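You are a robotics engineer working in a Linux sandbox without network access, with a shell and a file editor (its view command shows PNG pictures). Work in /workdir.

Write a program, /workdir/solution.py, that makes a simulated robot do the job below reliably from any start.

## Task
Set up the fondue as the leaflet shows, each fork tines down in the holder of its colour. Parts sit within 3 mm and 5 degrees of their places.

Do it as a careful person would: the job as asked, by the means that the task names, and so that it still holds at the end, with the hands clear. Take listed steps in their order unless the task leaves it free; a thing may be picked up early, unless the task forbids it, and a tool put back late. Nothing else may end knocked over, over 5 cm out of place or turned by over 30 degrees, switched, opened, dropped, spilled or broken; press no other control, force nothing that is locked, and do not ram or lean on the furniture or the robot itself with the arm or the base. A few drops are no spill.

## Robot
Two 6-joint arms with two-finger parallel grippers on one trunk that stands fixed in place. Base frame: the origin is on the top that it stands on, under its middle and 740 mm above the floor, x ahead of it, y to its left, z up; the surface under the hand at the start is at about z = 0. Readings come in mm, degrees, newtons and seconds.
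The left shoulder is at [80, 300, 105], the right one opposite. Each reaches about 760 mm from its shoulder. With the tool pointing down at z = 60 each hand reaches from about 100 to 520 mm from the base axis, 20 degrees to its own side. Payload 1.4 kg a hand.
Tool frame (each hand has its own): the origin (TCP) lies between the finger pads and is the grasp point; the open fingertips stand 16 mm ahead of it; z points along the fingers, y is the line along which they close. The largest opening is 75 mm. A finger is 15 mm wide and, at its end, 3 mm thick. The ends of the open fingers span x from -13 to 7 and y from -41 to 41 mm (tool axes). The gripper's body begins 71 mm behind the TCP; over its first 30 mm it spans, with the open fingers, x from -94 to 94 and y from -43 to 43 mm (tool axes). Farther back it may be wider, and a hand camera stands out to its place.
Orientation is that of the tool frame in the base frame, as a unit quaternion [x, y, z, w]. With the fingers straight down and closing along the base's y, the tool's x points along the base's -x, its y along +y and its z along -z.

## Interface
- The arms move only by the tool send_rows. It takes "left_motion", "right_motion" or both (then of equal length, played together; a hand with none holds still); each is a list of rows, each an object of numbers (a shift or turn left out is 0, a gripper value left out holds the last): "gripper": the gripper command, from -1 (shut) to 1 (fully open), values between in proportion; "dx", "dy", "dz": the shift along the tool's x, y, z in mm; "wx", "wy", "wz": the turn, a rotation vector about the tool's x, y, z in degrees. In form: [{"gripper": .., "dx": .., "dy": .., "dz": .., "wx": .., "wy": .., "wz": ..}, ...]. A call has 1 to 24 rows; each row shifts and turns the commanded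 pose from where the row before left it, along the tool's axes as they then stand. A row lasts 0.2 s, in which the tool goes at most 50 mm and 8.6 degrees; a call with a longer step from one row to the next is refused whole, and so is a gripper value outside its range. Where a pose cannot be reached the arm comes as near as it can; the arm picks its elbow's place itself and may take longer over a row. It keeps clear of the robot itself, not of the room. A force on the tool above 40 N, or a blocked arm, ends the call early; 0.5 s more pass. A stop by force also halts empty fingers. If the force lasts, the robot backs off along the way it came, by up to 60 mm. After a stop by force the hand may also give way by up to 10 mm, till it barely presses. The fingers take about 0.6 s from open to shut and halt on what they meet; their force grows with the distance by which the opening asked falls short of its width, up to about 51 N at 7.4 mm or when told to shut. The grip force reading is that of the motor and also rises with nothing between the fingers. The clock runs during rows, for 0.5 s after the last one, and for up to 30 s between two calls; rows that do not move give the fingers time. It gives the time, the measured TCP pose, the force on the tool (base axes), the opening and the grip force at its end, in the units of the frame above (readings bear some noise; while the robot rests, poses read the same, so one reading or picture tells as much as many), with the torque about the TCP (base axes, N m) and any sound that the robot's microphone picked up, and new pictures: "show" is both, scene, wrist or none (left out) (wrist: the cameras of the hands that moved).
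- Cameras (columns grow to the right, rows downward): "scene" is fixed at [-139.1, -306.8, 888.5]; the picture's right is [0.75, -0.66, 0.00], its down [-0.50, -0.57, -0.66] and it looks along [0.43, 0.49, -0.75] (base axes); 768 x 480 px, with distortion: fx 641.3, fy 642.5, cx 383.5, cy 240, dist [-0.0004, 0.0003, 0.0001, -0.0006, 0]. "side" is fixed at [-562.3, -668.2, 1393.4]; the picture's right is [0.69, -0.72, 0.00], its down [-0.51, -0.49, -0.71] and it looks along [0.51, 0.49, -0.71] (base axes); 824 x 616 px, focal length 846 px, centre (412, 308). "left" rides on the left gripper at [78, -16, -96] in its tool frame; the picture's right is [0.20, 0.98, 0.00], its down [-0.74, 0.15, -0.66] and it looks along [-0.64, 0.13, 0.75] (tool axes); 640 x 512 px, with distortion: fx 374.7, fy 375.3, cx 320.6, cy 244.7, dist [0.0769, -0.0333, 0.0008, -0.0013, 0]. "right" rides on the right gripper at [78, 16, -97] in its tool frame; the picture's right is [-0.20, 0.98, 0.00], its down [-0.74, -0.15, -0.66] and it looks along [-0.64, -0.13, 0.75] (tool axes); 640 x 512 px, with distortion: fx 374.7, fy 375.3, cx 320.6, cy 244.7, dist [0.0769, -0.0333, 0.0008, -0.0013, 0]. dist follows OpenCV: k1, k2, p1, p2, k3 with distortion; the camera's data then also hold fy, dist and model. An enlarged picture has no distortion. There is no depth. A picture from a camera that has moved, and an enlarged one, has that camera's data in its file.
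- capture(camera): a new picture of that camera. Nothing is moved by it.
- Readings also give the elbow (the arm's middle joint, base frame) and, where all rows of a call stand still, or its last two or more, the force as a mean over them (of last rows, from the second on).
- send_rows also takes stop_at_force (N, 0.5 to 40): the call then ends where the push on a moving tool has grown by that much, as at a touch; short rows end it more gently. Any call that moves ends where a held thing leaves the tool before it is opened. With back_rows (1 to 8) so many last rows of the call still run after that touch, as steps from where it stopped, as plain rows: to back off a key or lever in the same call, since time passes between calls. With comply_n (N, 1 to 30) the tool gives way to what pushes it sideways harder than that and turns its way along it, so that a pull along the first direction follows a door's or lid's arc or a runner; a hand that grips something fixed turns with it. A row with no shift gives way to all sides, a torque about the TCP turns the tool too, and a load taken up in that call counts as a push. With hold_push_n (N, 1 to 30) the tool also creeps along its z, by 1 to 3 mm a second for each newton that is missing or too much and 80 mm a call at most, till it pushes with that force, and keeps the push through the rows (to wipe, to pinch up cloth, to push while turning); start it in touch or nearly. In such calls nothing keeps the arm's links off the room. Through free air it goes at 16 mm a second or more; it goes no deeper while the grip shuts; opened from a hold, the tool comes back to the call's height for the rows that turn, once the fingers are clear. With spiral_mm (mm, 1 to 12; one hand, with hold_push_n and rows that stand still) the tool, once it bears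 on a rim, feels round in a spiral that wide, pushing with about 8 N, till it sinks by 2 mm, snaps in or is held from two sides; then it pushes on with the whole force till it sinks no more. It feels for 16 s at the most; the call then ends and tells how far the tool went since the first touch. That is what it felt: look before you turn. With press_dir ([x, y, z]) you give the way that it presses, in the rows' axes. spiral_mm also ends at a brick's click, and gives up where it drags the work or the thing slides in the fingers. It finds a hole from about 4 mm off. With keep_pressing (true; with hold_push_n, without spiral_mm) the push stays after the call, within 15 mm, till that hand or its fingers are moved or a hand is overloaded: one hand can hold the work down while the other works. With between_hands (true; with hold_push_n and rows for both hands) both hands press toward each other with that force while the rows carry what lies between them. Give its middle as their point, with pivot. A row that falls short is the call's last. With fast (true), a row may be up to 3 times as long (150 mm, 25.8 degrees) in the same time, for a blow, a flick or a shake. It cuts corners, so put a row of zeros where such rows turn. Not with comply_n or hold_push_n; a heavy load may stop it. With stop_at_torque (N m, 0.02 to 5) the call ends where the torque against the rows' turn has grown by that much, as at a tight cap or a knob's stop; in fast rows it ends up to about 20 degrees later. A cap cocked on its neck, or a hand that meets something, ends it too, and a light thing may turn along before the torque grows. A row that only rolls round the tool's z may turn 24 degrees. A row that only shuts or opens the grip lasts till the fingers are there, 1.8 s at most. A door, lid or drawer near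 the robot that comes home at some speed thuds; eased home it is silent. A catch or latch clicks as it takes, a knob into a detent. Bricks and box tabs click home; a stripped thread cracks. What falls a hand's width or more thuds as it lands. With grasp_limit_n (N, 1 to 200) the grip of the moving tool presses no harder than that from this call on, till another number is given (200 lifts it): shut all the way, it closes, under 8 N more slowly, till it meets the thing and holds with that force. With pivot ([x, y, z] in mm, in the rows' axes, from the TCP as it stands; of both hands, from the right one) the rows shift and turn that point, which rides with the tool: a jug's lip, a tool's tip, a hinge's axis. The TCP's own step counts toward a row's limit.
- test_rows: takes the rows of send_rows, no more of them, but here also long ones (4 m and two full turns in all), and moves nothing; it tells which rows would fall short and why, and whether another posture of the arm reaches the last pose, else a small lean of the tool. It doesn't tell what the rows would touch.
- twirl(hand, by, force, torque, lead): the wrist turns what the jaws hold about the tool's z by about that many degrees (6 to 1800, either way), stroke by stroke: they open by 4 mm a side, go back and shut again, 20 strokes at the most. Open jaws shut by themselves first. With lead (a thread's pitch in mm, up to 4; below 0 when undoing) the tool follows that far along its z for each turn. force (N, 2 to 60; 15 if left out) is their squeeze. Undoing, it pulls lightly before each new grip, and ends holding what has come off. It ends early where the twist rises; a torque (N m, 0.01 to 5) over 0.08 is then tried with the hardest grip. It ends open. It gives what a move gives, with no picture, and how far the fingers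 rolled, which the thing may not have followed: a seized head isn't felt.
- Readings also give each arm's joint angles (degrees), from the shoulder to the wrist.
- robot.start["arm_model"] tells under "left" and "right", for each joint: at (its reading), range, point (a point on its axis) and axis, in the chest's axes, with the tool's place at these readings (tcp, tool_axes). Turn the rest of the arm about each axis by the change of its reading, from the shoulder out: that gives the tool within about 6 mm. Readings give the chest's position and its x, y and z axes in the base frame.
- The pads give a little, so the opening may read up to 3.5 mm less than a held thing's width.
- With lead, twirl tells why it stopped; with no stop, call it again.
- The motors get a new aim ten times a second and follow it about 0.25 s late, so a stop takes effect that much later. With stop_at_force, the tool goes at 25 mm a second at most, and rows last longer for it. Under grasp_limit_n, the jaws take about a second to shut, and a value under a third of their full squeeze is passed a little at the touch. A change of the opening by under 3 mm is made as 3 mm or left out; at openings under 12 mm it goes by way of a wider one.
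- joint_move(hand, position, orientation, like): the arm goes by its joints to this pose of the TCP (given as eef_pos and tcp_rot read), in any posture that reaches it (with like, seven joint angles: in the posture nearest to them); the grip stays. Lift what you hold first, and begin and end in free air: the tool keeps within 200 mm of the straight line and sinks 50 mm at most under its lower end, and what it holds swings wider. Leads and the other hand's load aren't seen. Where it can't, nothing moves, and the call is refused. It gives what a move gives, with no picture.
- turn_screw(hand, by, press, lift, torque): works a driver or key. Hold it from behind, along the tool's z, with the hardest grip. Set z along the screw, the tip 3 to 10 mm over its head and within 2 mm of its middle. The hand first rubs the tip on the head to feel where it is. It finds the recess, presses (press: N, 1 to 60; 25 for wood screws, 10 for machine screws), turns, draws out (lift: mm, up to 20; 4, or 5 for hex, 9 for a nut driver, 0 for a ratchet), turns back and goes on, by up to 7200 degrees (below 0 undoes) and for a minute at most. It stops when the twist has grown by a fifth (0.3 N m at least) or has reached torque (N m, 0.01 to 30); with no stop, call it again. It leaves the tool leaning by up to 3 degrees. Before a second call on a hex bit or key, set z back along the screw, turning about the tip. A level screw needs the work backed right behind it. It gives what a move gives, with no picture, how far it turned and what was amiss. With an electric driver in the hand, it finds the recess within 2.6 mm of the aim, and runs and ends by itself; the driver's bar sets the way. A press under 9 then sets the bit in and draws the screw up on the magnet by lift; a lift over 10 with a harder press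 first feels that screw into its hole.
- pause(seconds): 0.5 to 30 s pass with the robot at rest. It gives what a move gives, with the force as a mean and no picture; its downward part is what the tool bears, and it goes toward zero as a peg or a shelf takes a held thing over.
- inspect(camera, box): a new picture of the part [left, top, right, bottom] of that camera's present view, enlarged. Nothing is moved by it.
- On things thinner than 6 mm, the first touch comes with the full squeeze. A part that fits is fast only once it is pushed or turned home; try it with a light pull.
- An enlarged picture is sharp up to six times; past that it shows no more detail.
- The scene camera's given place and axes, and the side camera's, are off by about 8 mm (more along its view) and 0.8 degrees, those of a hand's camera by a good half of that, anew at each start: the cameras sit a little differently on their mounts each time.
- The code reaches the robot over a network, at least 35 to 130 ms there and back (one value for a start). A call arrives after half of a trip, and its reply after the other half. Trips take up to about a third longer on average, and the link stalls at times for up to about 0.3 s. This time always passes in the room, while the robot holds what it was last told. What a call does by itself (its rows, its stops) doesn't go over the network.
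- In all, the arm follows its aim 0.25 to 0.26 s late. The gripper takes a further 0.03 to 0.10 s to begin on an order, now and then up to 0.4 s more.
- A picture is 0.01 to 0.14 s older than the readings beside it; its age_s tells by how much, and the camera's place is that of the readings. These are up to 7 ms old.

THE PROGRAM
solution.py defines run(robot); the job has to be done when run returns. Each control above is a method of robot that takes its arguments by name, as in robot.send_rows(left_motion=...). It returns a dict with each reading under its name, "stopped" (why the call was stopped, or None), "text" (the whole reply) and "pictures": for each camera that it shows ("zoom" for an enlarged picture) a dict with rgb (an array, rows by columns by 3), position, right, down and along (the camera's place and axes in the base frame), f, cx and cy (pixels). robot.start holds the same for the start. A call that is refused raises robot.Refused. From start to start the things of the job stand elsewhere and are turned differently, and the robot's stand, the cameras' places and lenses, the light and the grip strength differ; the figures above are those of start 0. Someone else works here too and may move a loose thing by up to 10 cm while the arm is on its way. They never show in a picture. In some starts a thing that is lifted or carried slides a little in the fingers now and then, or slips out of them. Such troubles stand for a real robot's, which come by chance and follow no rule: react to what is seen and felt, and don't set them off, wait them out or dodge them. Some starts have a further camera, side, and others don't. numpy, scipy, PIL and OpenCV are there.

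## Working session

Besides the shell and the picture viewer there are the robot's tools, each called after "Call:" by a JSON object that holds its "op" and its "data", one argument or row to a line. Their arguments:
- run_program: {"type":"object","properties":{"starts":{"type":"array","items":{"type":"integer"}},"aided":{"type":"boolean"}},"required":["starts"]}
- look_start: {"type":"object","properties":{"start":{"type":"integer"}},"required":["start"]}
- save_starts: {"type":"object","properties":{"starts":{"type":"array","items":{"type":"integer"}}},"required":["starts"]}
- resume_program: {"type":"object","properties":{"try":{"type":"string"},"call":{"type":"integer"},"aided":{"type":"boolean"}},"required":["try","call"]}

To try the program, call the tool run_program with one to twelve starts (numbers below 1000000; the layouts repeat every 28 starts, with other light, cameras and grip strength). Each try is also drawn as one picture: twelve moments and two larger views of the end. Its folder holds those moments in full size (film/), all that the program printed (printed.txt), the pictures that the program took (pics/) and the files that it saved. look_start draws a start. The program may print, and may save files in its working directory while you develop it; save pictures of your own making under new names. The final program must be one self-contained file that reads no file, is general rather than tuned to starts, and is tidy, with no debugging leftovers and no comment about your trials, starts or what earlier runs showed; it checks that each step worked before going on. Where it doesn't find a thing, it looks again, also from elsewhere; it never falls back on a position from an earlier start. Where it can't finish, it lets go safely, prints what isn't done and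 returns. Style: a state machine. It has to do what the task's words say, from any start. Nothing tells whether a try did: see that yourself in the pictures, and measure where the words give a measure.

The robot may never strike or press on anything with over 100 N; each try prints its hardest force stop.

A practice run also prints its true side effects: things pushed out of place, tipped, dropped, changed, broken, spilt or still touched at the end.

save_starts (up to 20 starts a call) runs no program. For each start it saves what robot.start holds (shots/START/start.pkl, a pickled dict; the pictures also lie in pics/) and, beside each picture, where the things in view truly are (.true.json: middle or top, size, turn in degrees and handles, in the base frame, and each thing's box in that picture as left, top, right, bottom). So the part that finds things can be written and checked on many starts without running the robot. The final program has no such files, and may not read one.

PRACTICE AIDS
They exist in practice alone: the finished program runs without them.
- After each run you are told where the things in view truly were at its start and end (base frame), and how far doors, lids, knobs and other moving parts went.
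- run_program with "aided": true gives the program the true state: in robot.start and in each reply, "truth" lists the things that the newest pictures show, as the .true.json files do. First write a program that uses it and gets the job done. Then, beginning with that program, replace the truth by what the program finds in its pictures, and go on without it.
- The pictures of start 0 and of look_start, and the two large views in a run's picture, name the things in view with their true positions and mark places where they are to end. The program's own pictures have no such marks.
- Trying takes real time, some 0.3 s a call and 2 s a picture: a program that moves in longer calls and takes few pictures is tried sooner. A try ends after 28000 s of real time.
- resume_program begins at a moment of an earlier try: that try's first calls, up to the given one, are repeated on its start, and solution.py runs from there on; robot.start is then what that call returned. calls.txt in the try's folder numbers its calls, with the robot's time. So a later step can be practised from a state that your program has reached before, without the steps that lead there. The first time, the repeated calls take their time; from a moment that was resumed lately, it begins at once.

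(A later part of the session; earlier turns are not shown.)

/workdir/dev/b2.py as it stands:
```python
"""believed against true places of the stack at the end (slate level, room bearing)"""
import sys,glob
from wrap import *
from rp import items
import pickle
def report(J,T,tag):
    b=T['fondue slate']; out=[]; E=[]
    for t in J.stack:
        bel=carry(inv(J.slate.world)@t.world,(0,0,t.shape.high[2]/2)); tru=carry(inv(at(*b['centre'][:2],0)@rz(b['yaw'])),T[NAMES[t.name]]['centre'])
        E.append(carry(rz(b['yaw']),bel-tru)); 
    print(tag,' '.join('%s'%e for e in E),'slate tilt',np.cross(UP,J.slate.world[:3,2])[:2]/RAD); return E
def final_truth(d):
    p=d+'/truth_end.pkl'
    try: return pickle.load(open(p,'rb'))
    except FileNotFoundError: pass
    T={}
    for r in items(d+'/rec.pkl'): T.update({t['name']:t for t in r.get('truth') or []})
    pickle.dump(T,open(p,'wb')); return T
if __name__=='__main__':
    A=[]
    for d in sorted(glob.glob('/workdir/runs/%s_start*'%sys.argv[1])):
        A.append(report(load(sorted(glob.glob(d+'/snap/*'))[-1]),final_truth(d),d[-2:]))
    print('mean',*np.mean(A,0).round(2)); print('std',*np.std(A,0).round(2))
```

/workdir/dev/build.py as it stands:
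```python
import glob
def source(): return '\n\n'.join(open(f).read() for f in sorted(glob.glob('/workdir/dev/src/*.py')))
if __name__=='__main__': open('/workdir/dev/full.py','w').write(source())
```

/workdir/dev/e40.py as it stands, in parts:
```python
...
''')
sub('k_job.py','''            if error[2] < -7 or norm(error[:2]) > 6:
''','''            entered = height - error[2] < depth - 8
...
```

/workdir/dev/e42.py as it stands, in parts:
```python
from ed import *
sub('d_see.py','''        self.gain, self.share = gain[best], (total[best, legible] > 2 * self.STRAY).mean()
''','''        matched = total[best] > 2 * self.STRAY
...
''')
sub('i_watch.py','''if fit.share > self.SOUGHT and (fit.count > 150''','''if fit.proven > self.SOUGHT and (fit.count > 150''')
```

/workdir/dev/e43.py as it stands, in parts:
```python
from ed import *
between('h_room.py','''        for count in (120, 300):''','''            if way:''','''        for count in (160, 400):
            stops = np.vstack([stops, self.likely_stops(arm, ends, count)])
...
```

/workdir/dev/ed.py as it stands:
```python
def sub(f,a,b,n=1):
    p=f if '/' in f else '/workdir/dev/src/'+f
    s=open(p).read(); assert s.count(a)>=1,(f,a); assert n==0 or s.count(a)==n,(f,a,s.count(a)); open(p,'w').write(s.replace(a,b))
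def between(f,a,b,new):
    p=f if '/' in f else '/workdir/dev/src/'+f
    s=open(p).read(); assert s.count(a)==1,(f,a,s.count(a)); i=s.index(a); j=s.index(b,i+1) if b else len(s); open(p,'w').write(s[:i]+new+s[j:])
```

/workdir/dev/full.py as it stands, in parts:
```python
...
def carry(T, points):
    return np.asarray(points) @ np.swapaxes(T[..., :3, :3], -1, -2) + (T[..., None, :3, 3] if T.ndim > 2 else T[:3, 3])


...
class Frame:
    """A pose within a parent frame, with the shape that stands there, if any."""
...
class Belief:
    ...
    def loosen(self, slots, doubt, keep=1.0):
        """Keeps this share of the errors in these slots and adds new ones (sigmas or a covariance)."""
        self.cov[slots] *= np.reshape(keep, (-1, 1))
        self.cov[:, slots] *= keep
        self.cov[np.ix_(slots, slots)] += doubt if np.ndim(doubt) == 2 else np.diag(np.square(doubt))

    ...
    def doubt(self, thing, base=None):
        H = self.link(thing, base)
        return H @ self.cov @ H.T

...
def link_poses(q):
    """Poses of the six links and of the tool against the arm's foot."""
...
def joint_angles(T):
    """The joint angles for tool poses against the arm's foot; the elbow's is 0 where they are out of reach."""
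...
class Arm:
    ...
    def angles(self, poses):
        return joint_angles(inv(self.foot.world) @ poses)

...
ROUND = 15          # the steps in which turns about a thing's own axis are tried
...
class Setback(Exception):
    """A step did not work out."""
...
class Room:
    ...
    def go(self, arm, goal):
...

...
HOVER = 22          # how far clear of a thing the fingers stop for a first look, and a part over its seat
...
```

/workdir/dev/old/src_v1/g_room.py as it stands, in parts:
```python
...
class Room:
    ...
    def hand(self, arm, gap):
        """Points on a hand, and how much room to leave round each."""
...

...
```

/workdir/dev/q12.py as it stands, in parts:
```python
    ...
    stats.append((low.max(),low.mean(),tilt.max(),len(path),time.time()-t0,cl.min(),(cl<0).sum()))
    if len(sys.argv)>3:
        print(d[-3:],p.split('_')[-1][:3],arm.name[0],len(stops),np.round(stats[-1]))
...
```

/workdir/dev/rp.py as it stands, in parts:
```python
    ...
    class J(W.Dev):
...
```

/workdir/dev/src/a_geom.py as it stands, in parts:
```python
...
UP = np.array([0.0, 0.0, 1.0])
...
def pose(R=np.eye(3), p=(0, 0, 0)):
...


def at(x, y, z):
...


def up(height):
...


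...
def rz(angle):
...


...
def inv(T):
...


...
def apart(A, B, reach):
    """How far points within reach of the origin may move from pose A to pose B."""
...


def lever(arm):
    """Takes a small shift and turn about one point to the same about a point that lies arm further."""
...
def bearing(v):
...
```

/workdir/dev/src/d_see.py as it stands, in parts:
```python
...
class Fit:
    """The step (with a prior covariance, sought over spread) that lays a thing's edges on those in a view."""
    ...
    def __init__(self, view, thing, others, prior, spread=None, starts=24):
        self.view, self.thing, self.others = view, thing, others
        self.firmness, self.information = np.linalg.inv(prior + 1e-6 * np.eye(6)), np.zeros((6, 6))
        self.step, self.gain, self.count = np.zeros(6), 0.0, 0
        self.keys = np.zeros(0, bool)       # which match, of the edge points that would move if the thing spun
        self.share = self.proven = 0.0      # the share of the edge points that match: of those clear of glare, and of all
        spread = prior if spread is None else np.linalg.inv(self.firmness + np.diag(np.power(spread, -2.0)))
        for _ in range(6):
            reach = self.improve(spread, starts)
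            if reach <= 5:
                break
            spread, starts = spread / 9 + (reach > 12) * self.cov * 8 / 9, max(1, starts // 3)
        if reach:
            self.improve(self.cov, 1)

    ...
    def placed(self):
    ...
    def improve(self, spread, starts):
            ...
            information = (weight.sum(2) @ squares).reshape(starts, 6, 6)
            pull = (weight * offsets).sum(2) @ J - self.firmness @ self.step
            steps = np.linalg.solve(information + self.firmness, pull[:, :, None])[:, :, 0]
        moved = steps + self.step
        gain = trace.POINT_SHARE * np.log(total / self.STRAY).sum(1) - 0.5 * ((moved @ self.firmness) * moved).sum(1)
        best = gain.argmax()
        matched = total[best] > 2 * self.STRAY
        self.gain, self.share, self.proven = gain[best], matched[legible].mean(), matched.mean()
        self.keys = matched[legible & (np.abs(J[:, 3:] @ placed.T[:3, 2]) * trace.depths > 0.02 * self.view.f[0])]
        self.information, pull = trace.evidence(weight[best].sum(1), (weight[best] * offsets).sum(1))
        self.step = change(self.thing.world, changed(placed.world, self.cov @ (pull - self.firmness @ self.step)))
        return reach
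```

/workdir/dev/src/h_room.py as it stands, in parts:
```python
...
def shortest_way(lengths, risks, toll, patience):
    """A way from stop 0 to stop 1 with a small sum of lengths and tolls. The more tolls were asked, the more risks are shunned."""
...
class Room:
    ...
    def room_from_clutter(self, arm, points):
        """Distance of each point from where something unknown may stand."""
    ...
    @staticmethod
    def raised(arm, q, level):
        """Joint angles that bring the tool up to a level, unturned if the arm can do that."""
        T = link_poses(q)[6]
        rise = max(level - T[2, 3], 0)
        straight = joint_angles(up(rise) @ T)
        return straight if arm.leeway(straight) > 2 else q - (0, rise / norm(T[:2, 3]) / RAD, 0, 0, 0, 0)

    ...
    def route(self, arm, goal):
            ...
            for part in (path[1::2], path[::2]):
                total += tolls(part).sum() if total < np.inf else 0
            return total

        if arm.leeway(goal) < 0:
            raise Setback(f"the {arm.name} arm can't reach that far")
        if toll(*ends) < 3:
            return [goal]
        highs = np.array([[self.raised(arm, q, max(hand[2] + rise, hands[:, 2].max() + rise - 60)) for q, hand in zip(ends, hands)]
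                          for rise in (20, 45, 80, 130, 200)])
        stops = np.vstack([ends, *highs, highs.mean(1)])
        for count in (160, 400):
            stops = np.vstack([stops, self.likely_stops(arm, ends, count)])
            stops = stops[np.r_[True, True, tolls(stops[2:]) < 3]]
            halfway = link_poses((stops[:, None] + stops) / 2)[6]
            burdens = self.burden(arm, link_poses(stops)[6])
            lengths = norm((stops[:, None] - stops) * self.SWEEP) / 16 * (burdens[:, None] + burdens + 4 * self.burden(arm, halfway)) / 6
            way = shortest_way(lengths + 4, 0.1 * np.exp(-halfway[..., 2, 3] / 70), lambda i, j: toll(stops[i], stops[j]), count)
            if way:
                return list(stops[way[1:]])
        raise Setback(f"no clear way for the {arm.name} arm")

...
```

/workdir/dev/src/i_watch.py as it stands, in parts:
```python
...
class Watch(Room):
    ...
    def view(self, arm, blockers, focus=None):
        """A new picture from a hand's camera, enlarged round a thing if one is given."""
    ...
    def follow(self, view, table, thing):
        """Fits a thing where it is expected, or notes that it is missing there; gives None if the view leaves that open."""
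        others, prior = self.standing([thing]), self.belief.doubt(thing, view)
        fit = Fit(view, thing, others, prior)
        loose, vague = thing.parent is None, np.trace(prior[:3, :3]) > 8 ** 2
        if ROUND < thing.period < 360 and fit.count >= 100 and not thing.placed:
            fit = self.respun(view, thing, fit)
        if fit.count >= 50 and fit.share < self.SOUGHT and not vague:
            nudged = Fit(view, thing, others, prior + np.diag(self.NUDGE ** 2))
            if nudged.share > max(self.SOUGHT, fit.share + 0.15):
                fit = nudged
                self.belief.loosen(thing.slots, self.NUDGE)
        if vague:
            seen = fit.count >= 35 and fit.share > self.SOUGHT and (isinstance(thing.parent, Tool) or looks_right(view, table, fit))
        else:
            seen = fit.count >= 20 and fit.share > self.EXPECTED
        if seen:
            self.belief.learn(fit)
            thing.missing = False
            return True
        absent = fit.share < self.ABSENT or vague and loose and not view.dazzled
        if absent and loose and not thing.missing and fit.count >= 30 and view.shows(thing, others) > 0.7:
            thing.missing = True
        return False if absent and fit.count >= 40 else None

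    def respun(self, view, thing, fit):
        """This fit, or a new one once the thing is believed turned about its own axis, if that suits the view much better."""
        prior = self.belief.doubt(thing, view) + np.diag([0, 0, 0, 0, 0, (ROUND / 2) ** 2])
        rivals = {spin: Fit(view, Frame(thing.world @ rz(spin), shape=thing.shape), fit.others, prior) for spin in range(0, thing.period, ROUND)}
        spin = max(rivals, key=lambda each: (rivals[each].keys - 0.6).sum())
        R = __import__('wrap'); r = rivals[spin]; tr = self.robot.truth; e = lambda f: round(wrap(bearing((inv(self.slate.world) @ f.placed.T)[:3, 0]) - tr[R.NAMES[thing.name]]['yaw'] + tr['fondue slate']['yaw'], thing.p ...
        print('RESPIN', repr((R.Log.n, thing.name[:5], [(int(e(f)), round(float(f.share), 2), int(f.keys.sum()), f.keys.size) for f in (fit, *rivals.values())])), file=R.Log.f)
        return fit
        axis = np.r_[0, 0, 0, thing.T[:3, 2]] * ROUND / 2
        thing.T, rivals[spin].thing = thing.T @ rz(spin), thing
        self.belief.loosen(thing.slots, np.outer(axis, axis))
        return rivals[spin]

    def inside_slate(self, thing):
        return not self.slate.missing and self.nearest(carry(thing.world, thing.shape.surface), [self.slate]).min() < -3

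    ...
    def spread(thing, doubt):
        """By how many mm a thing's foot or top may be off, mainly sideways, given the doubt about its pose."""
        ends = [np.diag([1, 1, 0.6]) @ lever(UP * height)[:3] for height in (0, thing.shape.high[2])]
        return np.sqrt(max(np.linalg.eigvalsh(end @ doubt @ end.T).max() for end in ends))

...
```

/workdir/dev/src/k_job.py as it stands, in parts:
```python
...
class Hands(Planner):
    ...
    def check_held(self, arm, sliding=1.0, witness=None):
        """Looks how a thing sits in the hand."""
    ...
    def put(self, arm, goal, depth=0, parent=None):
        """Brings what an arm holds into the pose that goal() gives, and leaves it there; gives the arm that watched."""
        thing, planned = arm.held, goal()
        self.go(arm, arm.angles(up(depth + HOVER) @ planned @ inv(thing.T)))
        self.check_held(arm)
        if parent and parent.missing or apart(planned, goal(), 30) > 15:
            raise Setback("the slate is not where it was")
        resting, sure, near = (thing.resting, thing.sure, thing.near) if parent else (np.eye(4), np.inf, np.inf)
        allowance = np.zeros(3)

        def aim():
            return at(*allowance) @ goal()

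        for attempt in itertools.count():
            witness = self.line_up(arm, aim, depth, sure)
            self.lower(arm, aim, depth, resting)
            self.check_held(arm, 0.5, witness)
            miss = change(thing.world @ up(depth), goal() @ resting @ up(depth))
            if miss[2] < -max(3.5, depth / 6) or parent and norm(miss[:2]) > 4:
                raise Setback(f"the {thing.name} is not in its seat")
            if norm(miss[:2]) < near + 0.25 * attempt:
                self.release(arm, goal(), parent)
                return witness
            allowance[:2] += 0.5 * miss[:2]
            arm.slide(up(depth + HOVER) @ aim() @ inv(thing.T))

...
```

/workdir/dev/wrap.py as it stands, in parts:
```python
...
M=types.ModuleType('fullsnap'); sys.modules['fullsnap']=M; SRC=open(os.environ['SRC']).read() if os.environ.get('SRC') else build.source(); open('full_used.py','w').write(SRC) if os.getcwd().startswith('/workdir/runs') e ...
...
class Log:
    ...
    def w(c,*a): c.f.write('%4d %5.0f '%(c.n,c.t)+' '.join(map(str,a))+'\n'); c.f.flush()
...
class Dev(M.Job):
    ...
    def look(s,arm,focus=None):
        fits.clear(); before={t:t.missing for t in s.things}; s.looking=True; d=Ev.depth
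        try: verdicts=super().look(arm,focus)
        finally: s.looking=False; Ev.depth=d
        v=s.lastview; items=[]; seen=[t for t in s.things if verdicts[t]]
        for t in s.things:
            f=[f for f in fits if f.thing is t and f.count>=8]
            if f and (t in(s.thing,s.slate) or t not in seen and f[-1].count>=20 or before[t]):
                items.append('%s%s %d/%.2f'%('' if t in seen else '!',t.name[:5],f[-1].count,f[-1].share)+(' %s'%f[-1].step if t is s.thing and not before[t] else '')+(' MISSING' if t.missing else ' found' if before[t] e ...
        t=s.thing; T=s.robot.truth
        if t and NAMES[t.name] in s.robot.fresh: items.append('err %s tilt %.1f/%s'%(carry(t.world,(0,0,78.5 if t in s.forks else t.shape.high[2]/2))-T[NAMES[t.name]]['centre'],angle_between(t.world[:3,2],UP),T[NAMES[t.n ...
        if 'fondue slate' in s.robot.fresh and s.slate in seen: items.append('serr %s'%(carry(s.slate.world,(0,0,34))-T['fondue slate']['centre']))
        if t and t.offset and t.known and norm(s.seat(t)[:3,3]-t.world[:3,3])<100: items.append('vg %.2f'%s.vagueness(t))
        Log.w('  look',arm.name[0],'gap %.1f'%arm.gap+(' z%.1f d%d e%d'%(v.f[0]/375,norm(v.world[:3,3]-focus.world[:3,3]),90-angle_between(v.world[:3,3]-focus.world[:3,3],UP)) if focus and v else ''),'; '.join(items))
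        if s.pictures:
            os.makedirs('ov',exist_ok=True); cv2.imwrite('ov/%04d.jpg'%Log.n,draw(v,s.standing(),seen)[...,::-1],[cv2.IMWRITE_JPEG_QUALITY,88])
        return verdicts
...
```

```bash
cd /workdir/dev; cat > y2.py <<'E'
import numpy as np
D=[(s,)+eval(l[7:]) for s in "122 119 80 104 79 93 101 103 105 83 84 88 97 78 58 62 64 65 68 75".split() for l in open('/tmp/rp%s/log.txt'%s) if l.startswith('RESPIN')]
print(len(D))
for p in (.35,.4,.45,.5,.6):
  for name in('pot','stand','flame'):
    bad=[];good=[]
    for s,n,t,F in D:
        if t!=name: continue
        m=[k-p*z for e,sh,k,z in F]; i=1+int(np.argmax(m[1:])); g=m[i]-max(m[0],0)
        if F[i][1]<.75: continue
        if abs(F[i][0])>4 and abs(F[i][0])>abs(F[0][0])+1: bad.append((round(g,1),s,n,F[0],F[i]))
        if abs(F[0][0])>4 and abs(F[i][0])<=3: good.append((s,n,round(g,1)))
    print(p,name,'bad',sorted(bad)[::-1][:3]); 
    if name=='pot': print('    good',' '.join('%s/%d:%.0f'%g for g in good))
E
python y2.py | cut -c1-330
```

```text
1303
0.35 pot bad [(5.1, '83', 246, (1, 0.92, 5, 15), (-6, 0.94, 11, 17)), (4.9, '83', 384, (0, 0.89, 2, 3), (30, 0.91, 9, 9)), (4.2, '88', 329, (0, 0.95, 3, 4), (33, 0.97, 9, 9))]
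    good 122/63:4 122/66:6 122/367:8 122/372:17 122/378:12 122/386:15 122/390:10 122/394:15 122/399:14 122/400:12 122/408:14 122/409:14 122/414:14 80/234:5 80/243:6 80/286:0 80/299:4 80/304:2 80/313:11
0.35 stand bad [(5.8, '68', 58, (-1, 0.98, 17, 17), (-6, 0.97, 27, 29)), (2.3, '80', 285, (0, 0.94, 13, 13), (-17, 0.8, 31, 58)), (2.2, '58', 400, (0, 0.91, 12, 13), (-25, 0.88, 18, 24))]
0.35 flame bad [(7.6, '62', 358, (0, 0.82, 24, 35), (19, 0.85, 33, 39)), (2.9, '62', 343, (0, 0.73, 27, 39), (-17, 0.76, 33, 48)), (2.6, '62', 353, (0, 0.95, 1, 1), (16, 0.94, 5, 5))]
0.4 pot bad [(4.6, '83', 384, (0, 0.89, 2, 3), (30, 0.91, 9, 9)), (4.2, '83', 278, (0, 0.79, 10, 24), (-26, 0.8, 9, 11)), (4.2, '83', 246, (1, 0.92, 5, 15), (-6, 0.94, 11, 17))]
    good 122/63:4 122/66:5 122/367:7 122/372:16 122/378:10 122/386:13 122/390:8 122/394:12 122/399:12 122/400:10 122/408:12 122/409:12 122/414:12 80/234:4 80/243:4 80/299:2 80/304:1 80/313:10
0.4 stand bad [(5.2, '68', 58, (-1, 0.98, 17, 17), (-6, 0.97, 27, 29)), (1.6, '58', 400, (0, 0.91, 12, 13), (-25, 0.88, 18, 24)), (1.2, '58', 214, (-1, 0.93, 0, 0), (12, 0.95, 2, 2))]
0.4 flame bad [(7.4, '62', 358, (0, 0.82, 24, 35), (19, 0.85, 33, 39)), (2.4, '62', 353, (0, 0.95, 1, 1), (16, 0.94, 5, 5)), (2.4, '62', 343, (0, 0.73, 27, 39), (12, 0.78, 29, 38))]
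0.45 pot bad [(4.3, '83', 384, (0, 0.89, 2, 3), (30, 0.91, 9, 9)), (4.0, '83', 278, (0, 0.79, 10, 24), (-26, 0.8, 9, 11)), (3.8, '88', 329, (0, 0.95, 3, 4), (33, 0.97, 9, 9))]
    good 122/63:4 122/66:4 122/367:5 122/372:14 122/378:8 122/386:11 122/390:6 122/394:10 122/399:11 122/400:8 122/408:11 122/409:10 122/414:11 80/234:2 80/243:3 80/299:1 80/304:-1 80/313:8
0.45 stand bad [(4.6, '68', 58, (-1, 0.98, 17, 17), (-6, 0.97, 27, 29)), (1.1, '58', 214, (-1, 0.93, 0, 0), (12, 0.95, 2, 2)), (1.0, '58', 400, (0, 0.91, 12, 13), (-25, 0.88, 18, 24))]
0.45 flame bad [(7.2, '62', 358, (0, 0.82, 24, 35), (19, 0.85, 33, 39)), (2.4, '62', 343, (0, 0.73, 27, 39), (12, 0.78, 29, 38)), (2.2, '62', 353, (0, 0.95, 1, 1), (16, 0.94, 5, 5))]
0.5 pot bad [(4.0, '83', 384, (0, 0.89, 2, 3), (30, 0.91, 9, 9)), (3.5, '88', 329, (0, 0.95, 3, 4), (33, 0.97, 9, 9)), (3.5, '83', 278, (0, 0.79, 10, 24), (-26, 0.8, 9, 11))]
    good 122/63:3 122/66:4 122/367:4 122/372:12 122/378:6 122/386:10 122/390:4 122/394:8 122/399:9 122/400:6 122/408:9 122/409:8 122/414:9 80/234:1 80/243:2 80/299:-0 80/304:-2 80/313:7
0.5 stand bad [(4.0, '68', 58, (-1, 0.98, 17, 17), (-6, 0.97, 27, 29)), (1.0, '83', 399, (0, 0.8, 9, 14), (32, 0.82, 6, 6)), (1.0, '58', 214, (-1, 0.93, 0, 0), (12, 0.95, 2, 2))]
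0.5 flame bad [(7.0, '62', 358, (0, 0.82, 24, 35), (19, 0.85, 33, 39)), (2.5, '62', 343, (0, 0.73, 27, 39), (12, 0.78, 29, 38)), (2.0, '62', 353, (0, 0.95, 1, 1), (16, 0.94, 5, 5))]
0.6 pot bad [(3.4, '83', 384, (0, 0.89, 2, 3), (30, 0.91, 9, 9)), (3.0, '88', 329, (0, 0.95, 3, 4), (33, 0.97, 9, 9)), (2.4, '83', 278, (0, 0.79, 10, 24), (-26, 0.8, 9, 11))]
    good 122/63:2 122/66:2 122/367:1 122/372:8 122/378:3 122/386:6 122/390:1 122/394:4 122/399:6 122/400:3 122/408:6 122/409:4 122/414:6 80/234:-2 80/243:-1 80/299:-3 80/304:-5 80/313:4
0.6 stand bad [(2.8, '68', 58, (-1, 0.98, 17, 17), (-6, 0.97, 27, 29)), (1.8, '83', 399, (0, 0.8, 9, 14), (32, 0.82, 6, 6)), (0.8, '58', 214, (-1, 0.93, 0, 0), (12, 0.95, 2, 2))]
0.6 flame bad [(6.6, '62', 358, (0, 0.82, 24, 35), (19, 0.85, 33, 39)), (2.6, '62', 343, (0, 0.73, 27, 39), (12, 0.78, 29, 38)), (1.6, '62', 353, (0, 0.95, 1, 1), (16, 0.94, 5, 5))]
```

```bash
cd /workdir/dev; python - <<'E'
from ed import *
between('i_watch.py',"    def respun(","    def inside_slate",'''    def respun(self, view, thing, fit):
        """This fit, or a new one once the thing is believed turned about its own axis, if the edges that tell its turn ask for that."""
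        prior = self.belief.doubt(thing, view) + np.diag([0, 0, 0, 0, 0, (ROUND / 2) ** 2])
        rival = max((Fit(view, Frame(thing.world @ rz(spin), shape=thing.shape), fit.others, prior) for spin in range(0, thing.period, ROUND)),
                    key=lambda each: each.keyed)
        if rival.share < self.SOUGHT or rival.keyed < 6:
            return fit
        axis = np.r_[0, 0, 0, thing.T[:3, 2]] * ROUND / 2
        thing.T, rival.thing = thing.T @ inv(thing.world) @ rival.thing.T, thing
        self.belief.loosen(thing.slots, np.outer(axis, axis))
        return rival

''')
sub('i_watch.py','fit.count >= 100 and not thing.placed:','fit.count >= 100 and fit.keyed <= 0 and not thing.placed:')
sub('d_see.py','''        self.keys = np.zeros(0, bool)       # which match, of the edge points that would move if the thing spun
''','''        self.keyed = 0.0                    # how many more than by chance match, of those that would move if the thing spun
''')
sub('d_see.py','''        self.keys = matched[legible & (np.abs(J[:, 3:] @ placed.T[:3, 2]) * trace.depths > 0.02 * self.view.f[0])]
''','''        self.keyed = (matched - 0.35) @ (legible & (np.abs(J[:, 3:] @ placed.T[:3, 2]) * trace.depths > 0.02 * self.view.f[0]))
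''')
sub('i_watch.py','''        """By how many mm a thing's foot or top may be off, mainly sideways, given the doubt about its pose."""
        ends = [np.diag([1, 1, 0.6]) @ lever(UP * height)[:3] for height in (0, thing.shape.high[2])]
''','''        """By how many mm a thing's foot or top may be off, mainly sideways or by its turn, given the doubt about its pose."""
        ends = [np.diag([1, 1, 0.6]) @ lever(UP * height)[:3] for height in (0, thing.shape.high[2])]
        ends += [np.diag([0, 0, 0, 0, 0, 0.6])] * (thing.period > ROUND)
''')
sub('k_job.py','''        thing, planned = arm.held, goal()
        self.go(arm, arm.angles(up(depth + HOVER) @ planned @ inv(thing.T)))
        self.check_held(arm)
        if parent and parent.missing or apart(planned, goal(), 30) > 15:
            raise Setback("the slate is not where it was")
        resting, sure, near = (thing.resting, thing.sure, thing.near) if parent else (np.eye(4), np.inf, np.inf)
        allowance = np.zeros(3)

        def aim():
            return at(*allowance) @ goal()

''','''        thing, planned, allowance = arm.held, goal() @ inv(arm.held.T), np.zeros(3)
        resting, sure, near = (thing.resting, thing.sure, thing.near) if parent else (np.eye(4), np.inf, np.inf)

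        def aim():
            if parent and parent.missing or apart(planned, goal() @ inv(thing.T), 30) > 22:
                raise Setback(f"the {thing.name} or its seat is not where it was")
            return at(*allowance) @ goal()

        self.go(arm, arm.angles(up(depth + HOVER) @ planned))
        self.check_held(arm)
''')
E
grep -n -A4 "^def apart" src/a_geom.py; sed -i 's/f and (t in(s.thing,s.slate)/f and (t in(s.thing,s.slate)/' wrap.py; cat >> wrap.py <<'E'
_respun=M.Watch.respun
def respun(s,view,thing,fit):
    T=thing.T; r=_respun(s,view,thing,fit)
    if r is not fit: Log.w('  RESPUN',thing.name,'%.0f'%(bearing((inv(T)@thing.T)[:3,0])+r.step[5]),'keyed %.1f %.1f'%(fit.keyed,r.keyed))
    return r
M.Watch.respun=respun
E
python build.py; export OMP_NUM_THREADS=1 OPENBLAS_NUM_THREADS=1;  L="122 80 83 88 62 119"; (time (echo $L | xargs -n1 -P2 sh -c 'python rp.py $0 450')) 2>&1 | tail -3; for s in $L; do echo $s $(grep RESPUN /tmp/rp$s/log.txt); done
```

```text
85:def apart(A, B, reach):
86-    """How far points within reach of the origin may move from pose A to pose B."""
87-    step = change(A, B)
88-    return norm(step[:3]) + reach * norm(step[3:]) * RAD
89-
real	1m53.044s
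user	3m34.256s
sys	0m1.226s
122 367 513 RESPUN pot 133 keyed -0.7 7.9
80 313 398 RESPUN pot 7 keyed -9.2 11.2
83
88
62 250 348 RESPUN pot -3 keyed -3.4 6.6
119
```

```bash
cd /workdir/dev; cp src/h_room.py /tmp/h_room_a.py; python - <<'E'
from ed import *
sub('h_room.py','''    def raised(arm, q, level):
        """Joint angles that bring the tool up to a level, unturned if the arm can do that."""
        T = link_poses(q)[6]
        rise = max(level - T[2, 3], 0)
        straight = joint_angles(up(rise) @ T)
''','''    def raised(arm, q, level, pull=0):
        """Joint angles that bring the tool up to a level and so far back, unturned if the arm can do that."""
        T = link_poses(q)[6]
        rise = max(level - T[2, 3], 0)
        straight = joint_angles(at(-pull, 0, rise) @ T)
''')
sub('h_room.py','''        highs = np.array([[self.raised(arm, q, max(hand[2] + rise, hands[:, 2].max() + rise - 60)) for q, hand in zip(ends, hands)]
                          for rise in (20, 45, 80, 130, 200)])
''','''        highs = np.array([[self.raised(arm, q, max(hand[2] + rise, hands[:, 2].max() + rise - 60), pull) for q, hand in zip(ends, hands)]
                          for rise in (20, 45, 80, 130, 200) for pull in (0, 60, 120, 180)])
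''')
sub('h_room.py','''            way = shortest_way(lengths + 4, 0.1 * np.exp(-halfway[..., 2, 3] / 70), lambda''','''            risks = 0.1 * np.exp(-halfway[..., 2, 3] / 70) * np.exp(-self.room_from_clutter(arm, carry(arm.foot.world, halfway[..., :3, 3])).clip(0, 150) / 60) * 2
            way = shortest_way(lengths + 4, risks, lambda''')
E
python build.py; export OMP_NUM_THREADS=1 OPENBLAS_NUM_THREADS=1; (time python q12.py 016 pot pic) 2>&1 | tail -28 & python q12.py 016 fork; wait
```

```text
101 dow r 3 [104.  66.   4.  89.   1.   9.   0.]
101 pla l 3 [112.  91.   2.  61.   1.  42.   0.]
103 pla l 4 [120.  89.   1. 125.   1.  14.   0.]
104 pla l 4 [170. 103.   2. 149.   1.   5.   0.]
105 pla r 5 [120.  90.  17. 122.   2.   0.   0.]
105 pla r 2 [118. 113.   1.   4.   0.  75.   0.]
t79 pla l 4 [147.  94.   1. 145.   1.   5.   0.]
t80 pla r 7 [223. 120.  29. 168.   2.   1.   0.]
t80 dow r 3 [124.  83.   2.  77.   1.  46.   0.]
t80 dow r 4 [108.  74.  44.  46.   1.  44.   0.]
t80 dow r 2 [51. 37.  2.  8.  0. 45.  0.]
t80 pla l 3 [140. 101.   7.  65.   1.  44.   0.]
t83 pla l 4 [122.  87.   2. 132.   1.  12.   0.]
t84 dow r 5 [164.  99.   5. 117.   1.   6.   0.]
t84 pla l 3 [134.  97.   2.  66.   1.  35.   0.]
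t88 pla l 4 [126.  86.   2. 102.   1.  14.   0.]
t93 dow r 6 [114.  72.   8. 129.   2.   9.   0.]
t93 pla l 6 [260. 181.  16. 115.   2.   9.   0.]
t97 pla l 4 [143.  93.   1. 137.   1.   8.   0.]
pot 19 top, mean height, tilt, length, time, clutter room, exposed
 [[124.  91.   2. 115.   1.  12.   0.]
 [180. 115.  19. 146.   2.  46.   0.]
 [260. 181.  44. 168.   2.  75.   0.]] least room 0.0

real	0m31.360s
user	0m29.793s
sys	0m0.795s
fork 55 top, mean height, tilt, length, time, clutter room, exposed
 [[125.  97.  88. 108.   1.  16.   0.]
 [232. 134.  92. 153.   2.  34.   6.]
 [323. 169. 105. 173.   5.  58.  52.]] least room -25.0
```

```bash
cd /workdir/dev; python - <<'E'
from ed import *
between('h_room.py','            risks = 0.1','            way = shortest','''            midway = carry(arm.foot.world, halfway[..., :3, 3])
            risks = 0.2 * np.exp(-midway[..., 2].clip(100) / 70 + 1.5 - self.room_from_clutter(arm, midway).clip(0, 150) / 60)
''')
sub('h_room.py','0.2 * np.exp(-midway[..., 2].clip(100) / 70 + 1.5 - self','0.9 * np.exp(-midway[..., 2] / 70 - self')
E
python build.py; export OMP_NUM_THREADS=1 OPENBLAS_NUM_THREADS=1; sed -i 's/if len(sys.argv)>3:/if len(sys.argv)>3 and (sys.argv[3]=="pic" or (cl<0).sum()>5):/' q12.py; python q12.py 016 burner,ring,stand,guard,lid bad & python q12.py 016 fork bad; wait; python q12.py 016 fork bad >/dev/null
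```

```text
104 pla l 4 [ 72.  56.   3.  76.   0. -13.   7.]
burner,ring,stand,guard,lid 67 top, mean height, tilt, length, time, clutter room, exposed
 [[ 96.  73.   1.  69.   0.  22.   0.]
 [187. 128.   7.  89.   1.  53.   0.]
 [241. 184.  13. 138.   2.  86.   7.]] least room -13.0
103 pla r 4 [ 96.  76.  86. 120.   0. -11.   6.]
104 pla r 4 [119.  92.  89.  77.   0. -11.   6.]
t93 pla r 4 [200. 134.  87. 116.   1. -14.  42.]
t93 pla r 5 [110.  82.  95. 140.   1. -22.  52.]
t93 pla r 2 [114. 103.   4.   6.   0. -25.   6.]
t97 pla r 4 [110.  86.  87. 137.   1. -11.  28.]
fork 55 top, mean height, tilt, length, time, clutter room, exposed
 [[121.  95.  88. 108.   1.  16.   0.]
 [232. 136.  93. 152.   2.  34.   6.]
 [323. 169. 105. 174.   5.  58.  52.]] least room -25.0
```

View /workdir/view/a.png

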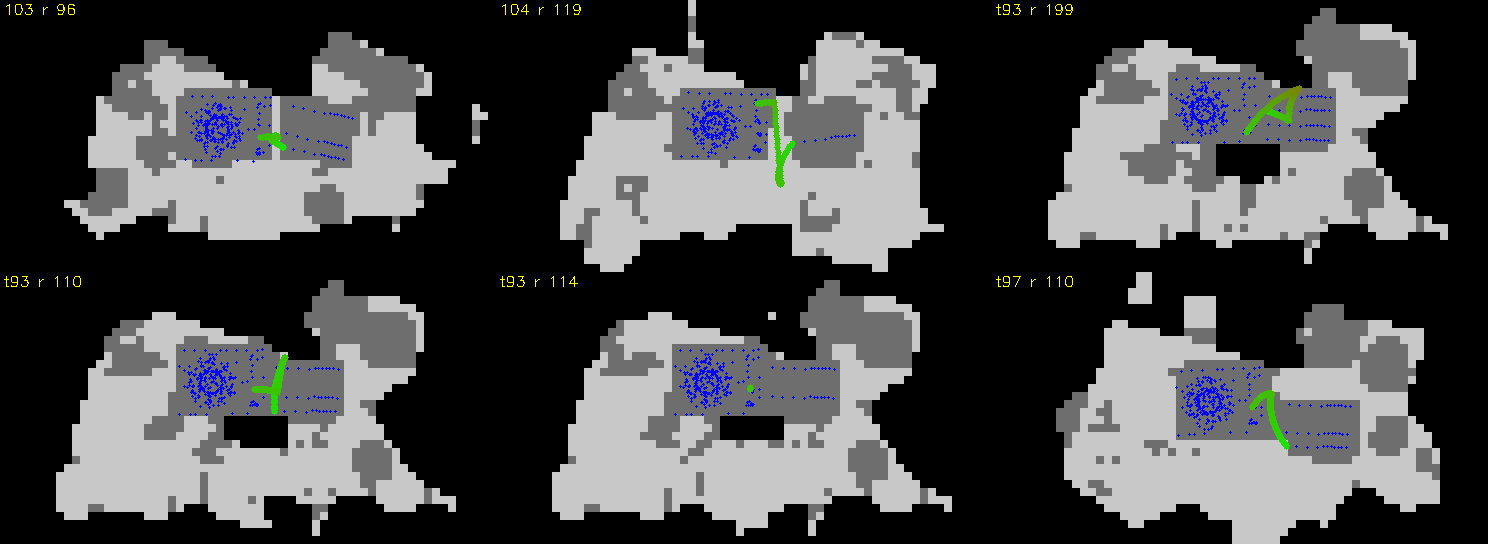

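```bash
cd /workdir/dev; cat sl.py | head -30; timeout 500 python sl.py 2>&1 | cut -c1-260 | head -50; cat drops.py
```

```text
import glob,pickle,sys,re,numpy as np
from wrap import NAMES
for d in sorted(glob.glob('/workdir/runs/01[2-9]_start*')+glob.glob('/workdir/runs/02*_start*')):
    L=open(d+'/log.txt').read().split('\n')
    for i,l in enumerate(L):
        if 'STOPPED' in l and 'held thing left' in l:
            n=int(l[:4]); g=[x for x in L[:i] if ' grasped True' in x][-1]; name=[x for x in L[:i] if '  grasp ' in x][-1].split(' grasp ')[1]
            arm=name.split()[0]; thing=[k for k in NAMES if name[len(arm)+1:].startswith(k)][0]; n0=int(g[:4])
            f=open(d+'/rec.pkl','rb'); R=[]
            for k in range(n+25):
                try: r=pickle.load(f)
                except EOFError: break
                r.pop('pictures',None); R.append(r)
            after=[(t['centre'],t['tilt']) for r in R[n:] for t in r.get('truth') or [] if t['name']==NAMES[thing]]
            print(d[-12:],thing,arm,'dt %.1f'%(R[n]['time_s']-R[n0]['time_s']),'from',np.round(R[n0][arm+'_eef_pos']),'to',np.round(R[n][arm+'_eef_pos']),'gap',R[n][arm+'_finger_gap'],'landed',after[:1],after[3:4])
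/015_start64 lid left dt 2.6 from [452. 305.  28.] to [458. 306.  64.] gap 0.0 landed [([459.0, 295.0, 15.0], 0)] [([459.0, 295.0, 15.0], 0)]
/015_start73 splash guard right dt 25.8 from [ 511. -181.   30.] to [212. 158.  66.] gap 0.0 landed [([226.0, 160.0, 12.0], 0)] [([226.0, 160.0, 12.0], 0)]
/015_start76 lid left dt 6.2 from [192. -90.  32.] to [258. -80. 143.] gap 0.0 landed [([228.0, -96.0, 15.0], 0)] [([228.0, -96.0, 15.0], 0)]
/015_start76 lid left dt 2.7 from [231. -89.  33.] to [235. -92.  67.] gap 0.0 landed [([234.0, -100.0, 15.0], 0)] [([234.0, -100.0, 15.0], 0)]
/015_start77 pot right dt 8.7 from [564. -82.  57.] to [574. -80. 188.] gap 0.0 landed [([551.0, -99.0, 31.0], 3)] [([551.0, -99.0, 30.0], 3)]
016_start104 flame ring left dt 5.9 from [181. 449.  20.] to [244. 469. 100.] gap 0.0 landed [([219.0, 467.0, 6.0], 0)] [([219.0, 467.0, 6.0], 0)]
018_start114 burner left dt 14.7 from [344. 504.  28.] to [314. 237.  84.] gap 0.0 landed [([329.0, 244.0, 36.0], 13)] [([329.0, 244.0, 36.0], 13)]
/018_start80 splash guard left dt 2.9 from [ 322. -168.   51.] to [ 325. -175.   90.] gap 0.0 landed [([336.0, -170.0, 12.0], 0)] [([336.0, -170.0, 12.0], 0)]
"""Practice only: lets things fall on purpose to exercise the recovery."""
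import os,re
import wrap as W
from wrap import *
PLAN={
 107:[('burner',.5),('blue fork',.15)],
 109:[('flame ring',.85),('yellow fork',.5)],
 110:[('stand',.4),('green fork',.9)],
 111:[('pot',.3),('white fork',0)],
 113:[('splash guard',.85),('blue fork',.7)],
 114:[('lid',.8),('green fork',.3)],
 115:[('stand',.9),('yellow fork',1)],
 117:[('pot',.9),('white fork',.6)],
 119:[('flame ring',.4),('lid',.45),('blue fork',0)],
 122:[('burner',.9),('splash guard',.4),('white fork',.95)],
}
class Ex(W.Dev):
    plan={}
    def go(s,arm,goal):
        if not(arm.held and arm.held.name in s.plan): return super().go(arm,goal)
        share=s.plan.pop(arm.held.name); play=arm.play
        def part(commands,gap=None,**o):
            del arm.play
            n=int(share*len(commands))
            if n: play(commands[:n],gap,**o)
            Log.w('DROP',arm.held.name,'from',carry(arm.held.world,arm.held.shape.middle),'tilt %.0f'%angle_between(arm.held.world[:3,2],UP))
            arm.rest(3,min(arm.gap+25,75)); arm.rest(3); arm.rest(4,0)
            raise Stopped('the held thing left the tool')
        arm.play=part
        return super().go(arm,goal)
def run(robot):
    m=re.search(r'start(\d+)',os.getcwd()); Ex.plan=dict(PLAN.get(int(m[1]),[])) if m else {}
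    W.run(robot,Ex)
```

```bash
cd /workdir/dev; sed -n 1,100p src/b_shapes.py; python - <<'E'
from b2 import *
for s,n in (('107','fondue burner'),('109','flame ring'),('110','pot stand'),('113','splash guard'),('114','fondue lid'),('117','fondue pot')):
    d='/workdir/runs/018_start'+s; t=final_truth(d)[n]; L=open(d+'/log.txt').read().split('\n')
    k=[int(l[:4]) for l in L if 'DROP' in l]; print(s,t['centre'],t['tilt'],t['yaw'],[l[11:] for l in L if 'DROP' in l][0],k,[int(l[:4]) for l in L if '  look ' in l and int(l[:4])>k[0]][:12])
E
```

```text
# ---------------------------------------------------------------- the parts of the set (z = 0 is what each stands on)

def chain(points):
    return list(zip(points, points[1:]))


def outline(x, y, z, T=np.eye(4)):
    return chain(carry(T, [(-x, -y, z), (x, -y, z), (x, y, z), (-x, y, z), (-x, -y, z)]))


def wall(x, y, r, low, high):
    return x, y, r, low, r, high


def circle(r, z, count=12, start=0.0):
    return polar(r, start + np.arange(count) * 360 / count, z)


COLOURS = ("blue", "yellow", "green", "white")
SLATE_TOP, SOCKET_TOP, HOLDER_FLOOR, HOLDER_TOP = 14.0, 25.4, 14.5, 67.7
SEAT = -25.0
LEG_ANGLES = (90, 210, 330)
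LEGS = circle(56, 0, 3, LEG_ANGLES[0])[:, :2]
SOCKETS = LEGS + (SEAT, 0)
HOLDERS = [(82.0, y) for y in (-57.0, -19.0, 19.0, 57.0)]

SLATE = Shape(
    tubes=[(SEAT, 0, 29.5, 32.5, SLATE_TOP, 18.8), *[(x, y, 0, 8.4, SLATE_TOP, SOCKET_TOP) for x, y in SOCKETS],
           *[(x, y, 0, r, z, HOLDER_TOP) for x, y in HOLDERS for r, z in ((8.9, SLATE_TOP), (10.3, 56.7))]],
    hulls=[box((-104.5, -79.5, 0.7), (104.5, 79.5, 12.8))],
    rings=[(SEAT, 0, 30, 19.2), (SEAT, 0, 29, SLATE_TOP), (SEAT, 0, 32.8, SLATE_TOP),
           *[(x, y, 8.7, z) for x, y in SOCKETS for z in (SLATE_TOP, SOCKET_TOP)],
           *[(x, y, 10.4, z) for x, y in HOLDERS for z in (56.4, HOLDER_TOP)]],
    walls=[*[wall(x, y, 8.7, SLATE_TOP, SOCKET_TOP) for x, y in SOCKETS],
           *[wall(x, y, *sizes) for x, y in HOLDERS for sizes in ((8.9, SLATE_TOP, 56), (10.4, 57, HOLDER_TOP))]],
    lines=outline(104.85, 79.85, 12.8) + outline(104.85, 79.85, 0.5),
    marks=[("dark", np.column_stack(grid([-95, -45, -5, 45], [-70, -15, 15, 70], [SLATE_TOP]))),
           ("brass", np.vstack([circle(6.5, SOCKET_TOP, 4) + (x, y, 0) for x, y in SOCKETS])),
           ("painted", np.vstack([circle(8, HOLDER_TOP, 4) + (x, y, 0) for x, y in HOLDERS]))])

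BURNER = Shape(
    tubes=[(0, 0, 0, 27.7, 1, 22), (0, 0, 0, 24.5, 22, 31), (0, 0, 0, 23.5, 31, 32)],
    rings=[(0, 0, 27.7, 0.9), (0, 0, 28, 21.9), (0, 0, 24.5, 24), (0, 0, 24.5, 31), (0, 0, 23.5, 32), (0, 0, 11.9, 32.1)],
    walls=[wall(0, 0, 28, 2, 22)],
    marks=[("dark", circle(7, 32.1, 6)), ("plain", circle(18, 32.1))])

FLAME_RING = Shape(
    tubes=[(0, 0, 13.5, 27.6, 8, 10.8), (0, 0, 25, 27.8, 0.3, 9)],
    rings=[(0, 0, 28, 0), (0, 0, 27.8, 10.8), (0, 0, 13.4, 10.8), *[(x, y, 2.5, 10.9) for x, y, _ in circle(21, 0, 8)]],
    walls=[wall(0, 0, 27.9, 0, 9)],
    marks=[("brass", circle(21, 11.1, 8, 22.5)), ("not brass", np.vstack([circle(6, 11.1, 4), circle(38, 11.1)]))])

STAND = Shape(
    tubes=[(0, 0, 36, 61.7, 59.6, 63.7), *[(x, y, 0, 3.6, 0.9, 60) for x, y in LEGS]],
    hulls=[box((50.5, -5.5, 63.7), (59, 5.5, 70), rz(a)) for a in LEG_ANGLES],
    rings=[*[(0, 0, r, z) for r in (36, 61.7) for z in (59.5, 63.7)], *[(x, y, 3.4, 0.8) for x, y in LEGS]],
    walls=[wall(x, y, 3.7, 1, 59.5) for x, y in LEGS],
    marks=[("dark", circle(46, 64.1))])

POT = Shape(
    tubes=[*[(0, 0, 45.1 + 0.107 * (z + 7), 47.2 + 0.107 * z, max(z, 1), min(z + 7, 55.7)) for z in range(0, 56, 7)], (0, 0, 0, 45, 1, 4)],
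    hulls=[box((-14.4, 51, 42), (14.4, 69.2, 46.6), rz(a)) for a in (0, 180)],
    rings=[(0, 0, 53.75, 55.7), (0, 0, 50.8, 55.7), (0, 0, 47.8, 2.2)],
    walls=[(0, 0, 47.9, 2, 53.65, 55.7)],
    lines=[carry(rz(a) @ up(z), ends) for a in (0, 180) for z in (41.8, 46.7)
           for ends in ([(-12, 69.3, 0), (12, 69.3, 0)], *[[(x, 54, 0), (x, 67, 0)] for x in (-14.5, 14.5)])],
    marks=[("cream", circle(32, 56.1)), ("red", circle(52.2, 56.1)), ("red", np.column_stack(grid([-8, 8], [-62, 62], [48])))])

GUARD = Shape(
    tubes=[(0, 0, 31.8, 34, 14, 24), (0, 0, 45, 56, 6.9, 8.9), (0, 0, 40, 47, 9, 11.5), (0, 0, 34, 40, 11.5, 14), (0, 0, 47, 49, 0.5, 7)],
    rings=[(0, 0, 56, 6.8), (0, 0, 56, 8.9), (0, 0, 34, 16), (0, 0, 33.9, 24), (0, 0, 31.9, 24), (0, 0, 31.8, 14)],
    walls=[wall(0, 0, 34, 16, 24)],
    marks=[("plain", circle(46, 12.5))])

LID = Shape(
    tubes=[(0, 0, 0, 35.8, 5.2, 8.3), (0, 0, 0, 18, 8, 11.1), (0, 0, 0, 4.8, 11, 19.5), (0, 0, 0, 10.6, 19.3, 27.8), (0, 0, 0, 30, 0.5, 5.5)],
    rings=[(0, 0, 35.8, 5.1), (0, 0, 35.9, 8.2), (0, 0, 10.8, 19.3), (0, 0, 10.5, 28)],
    walls=[wall(0, 0, 10.8, 19.3, 27.6), wall(0, 0, 4.8, 12.6, 19.3)],
    marks=[("red", circle(27, 10)), ("dark", circle(5, 28.5, 4))])


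def fork_shape(colour):
    """A fork stands on its tines."""
    return Shape(
        tubes=[(0, 0, 0, 5.8, 98, 155), (0, 0, 0, 1.6, 2, 98)],
        rings=[(0, 0, 5.9, 98.4), (0, 0, 5, 156.3)],
        walls=[wall(0, 0, 6, 99, 154), wall(0, 0, 1.7, 23, 94), (0, 0, 3, 94, 5.7, 98)],
        marks=[(colour, np.column_stack(grid([0], [0], np.linspace(103, 151, 6)))),
               ("not " + colour, np.column_stack(grid([-15, 15], [0], [80, 110, 125, 140, 170])))],
        blur=0.45)


# ---------------------------------------------------------------- the robot

@functools.cache
def fingers(gap):
    hulls, lines = [], []
    for side in (1, -1):
        def spots(*points):
            return np.array([(x, side * (gap / 2 + y), z) for x, y, z in points])
107 [315.0, 228.0, 83.0] 3 -137.0 DROP burner from [322.1 226.8  83.3] tilt 3 [74] [82, 85, 89, 94, 97, 101, 106, 111, 115, 119, 126, 130]
109 [338.0, 196.0, 38.0] 46 123.0 DROP flame ring from [343.9 212.9  74.2] tilt 1 [115] [124, 127, 130, 135, 139, 142, 146, 151, 154, 158, 162, 166]
110 [451.0, 471.0, 44.0] 63 114.0 DROP stand from [462.8 285.9 141.9] tilt 9 [153] [162, 167, 170, 175, 180, 184, 189, 194, 198, 201, 207, 212]
113 [469.0, 344.0, 21.0] 164 162.0 DROP splash guard from [414.1 353.6 278.2] tilt 20 [280] [289, 292, 295, 301, 306, 310, 313, 316, 321, 327, 332, 335]
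114 [345.0, 53.0, 17.0] 142 102.0 DROP lid from [300.7 172.1 206.7] tilt 4 [398] [406, 410, 417, 422, 426, 430, 433, 436, 440, 444, 447, 452]
117 [305.0, 210.0, 102.0] 8 -40.0 DROP pot from [313.7 162.2 184.5] tilt 8 [214] [225, 229, 233, 238, 244, 250, 255, 259, 263, 267, 271, 276]
```

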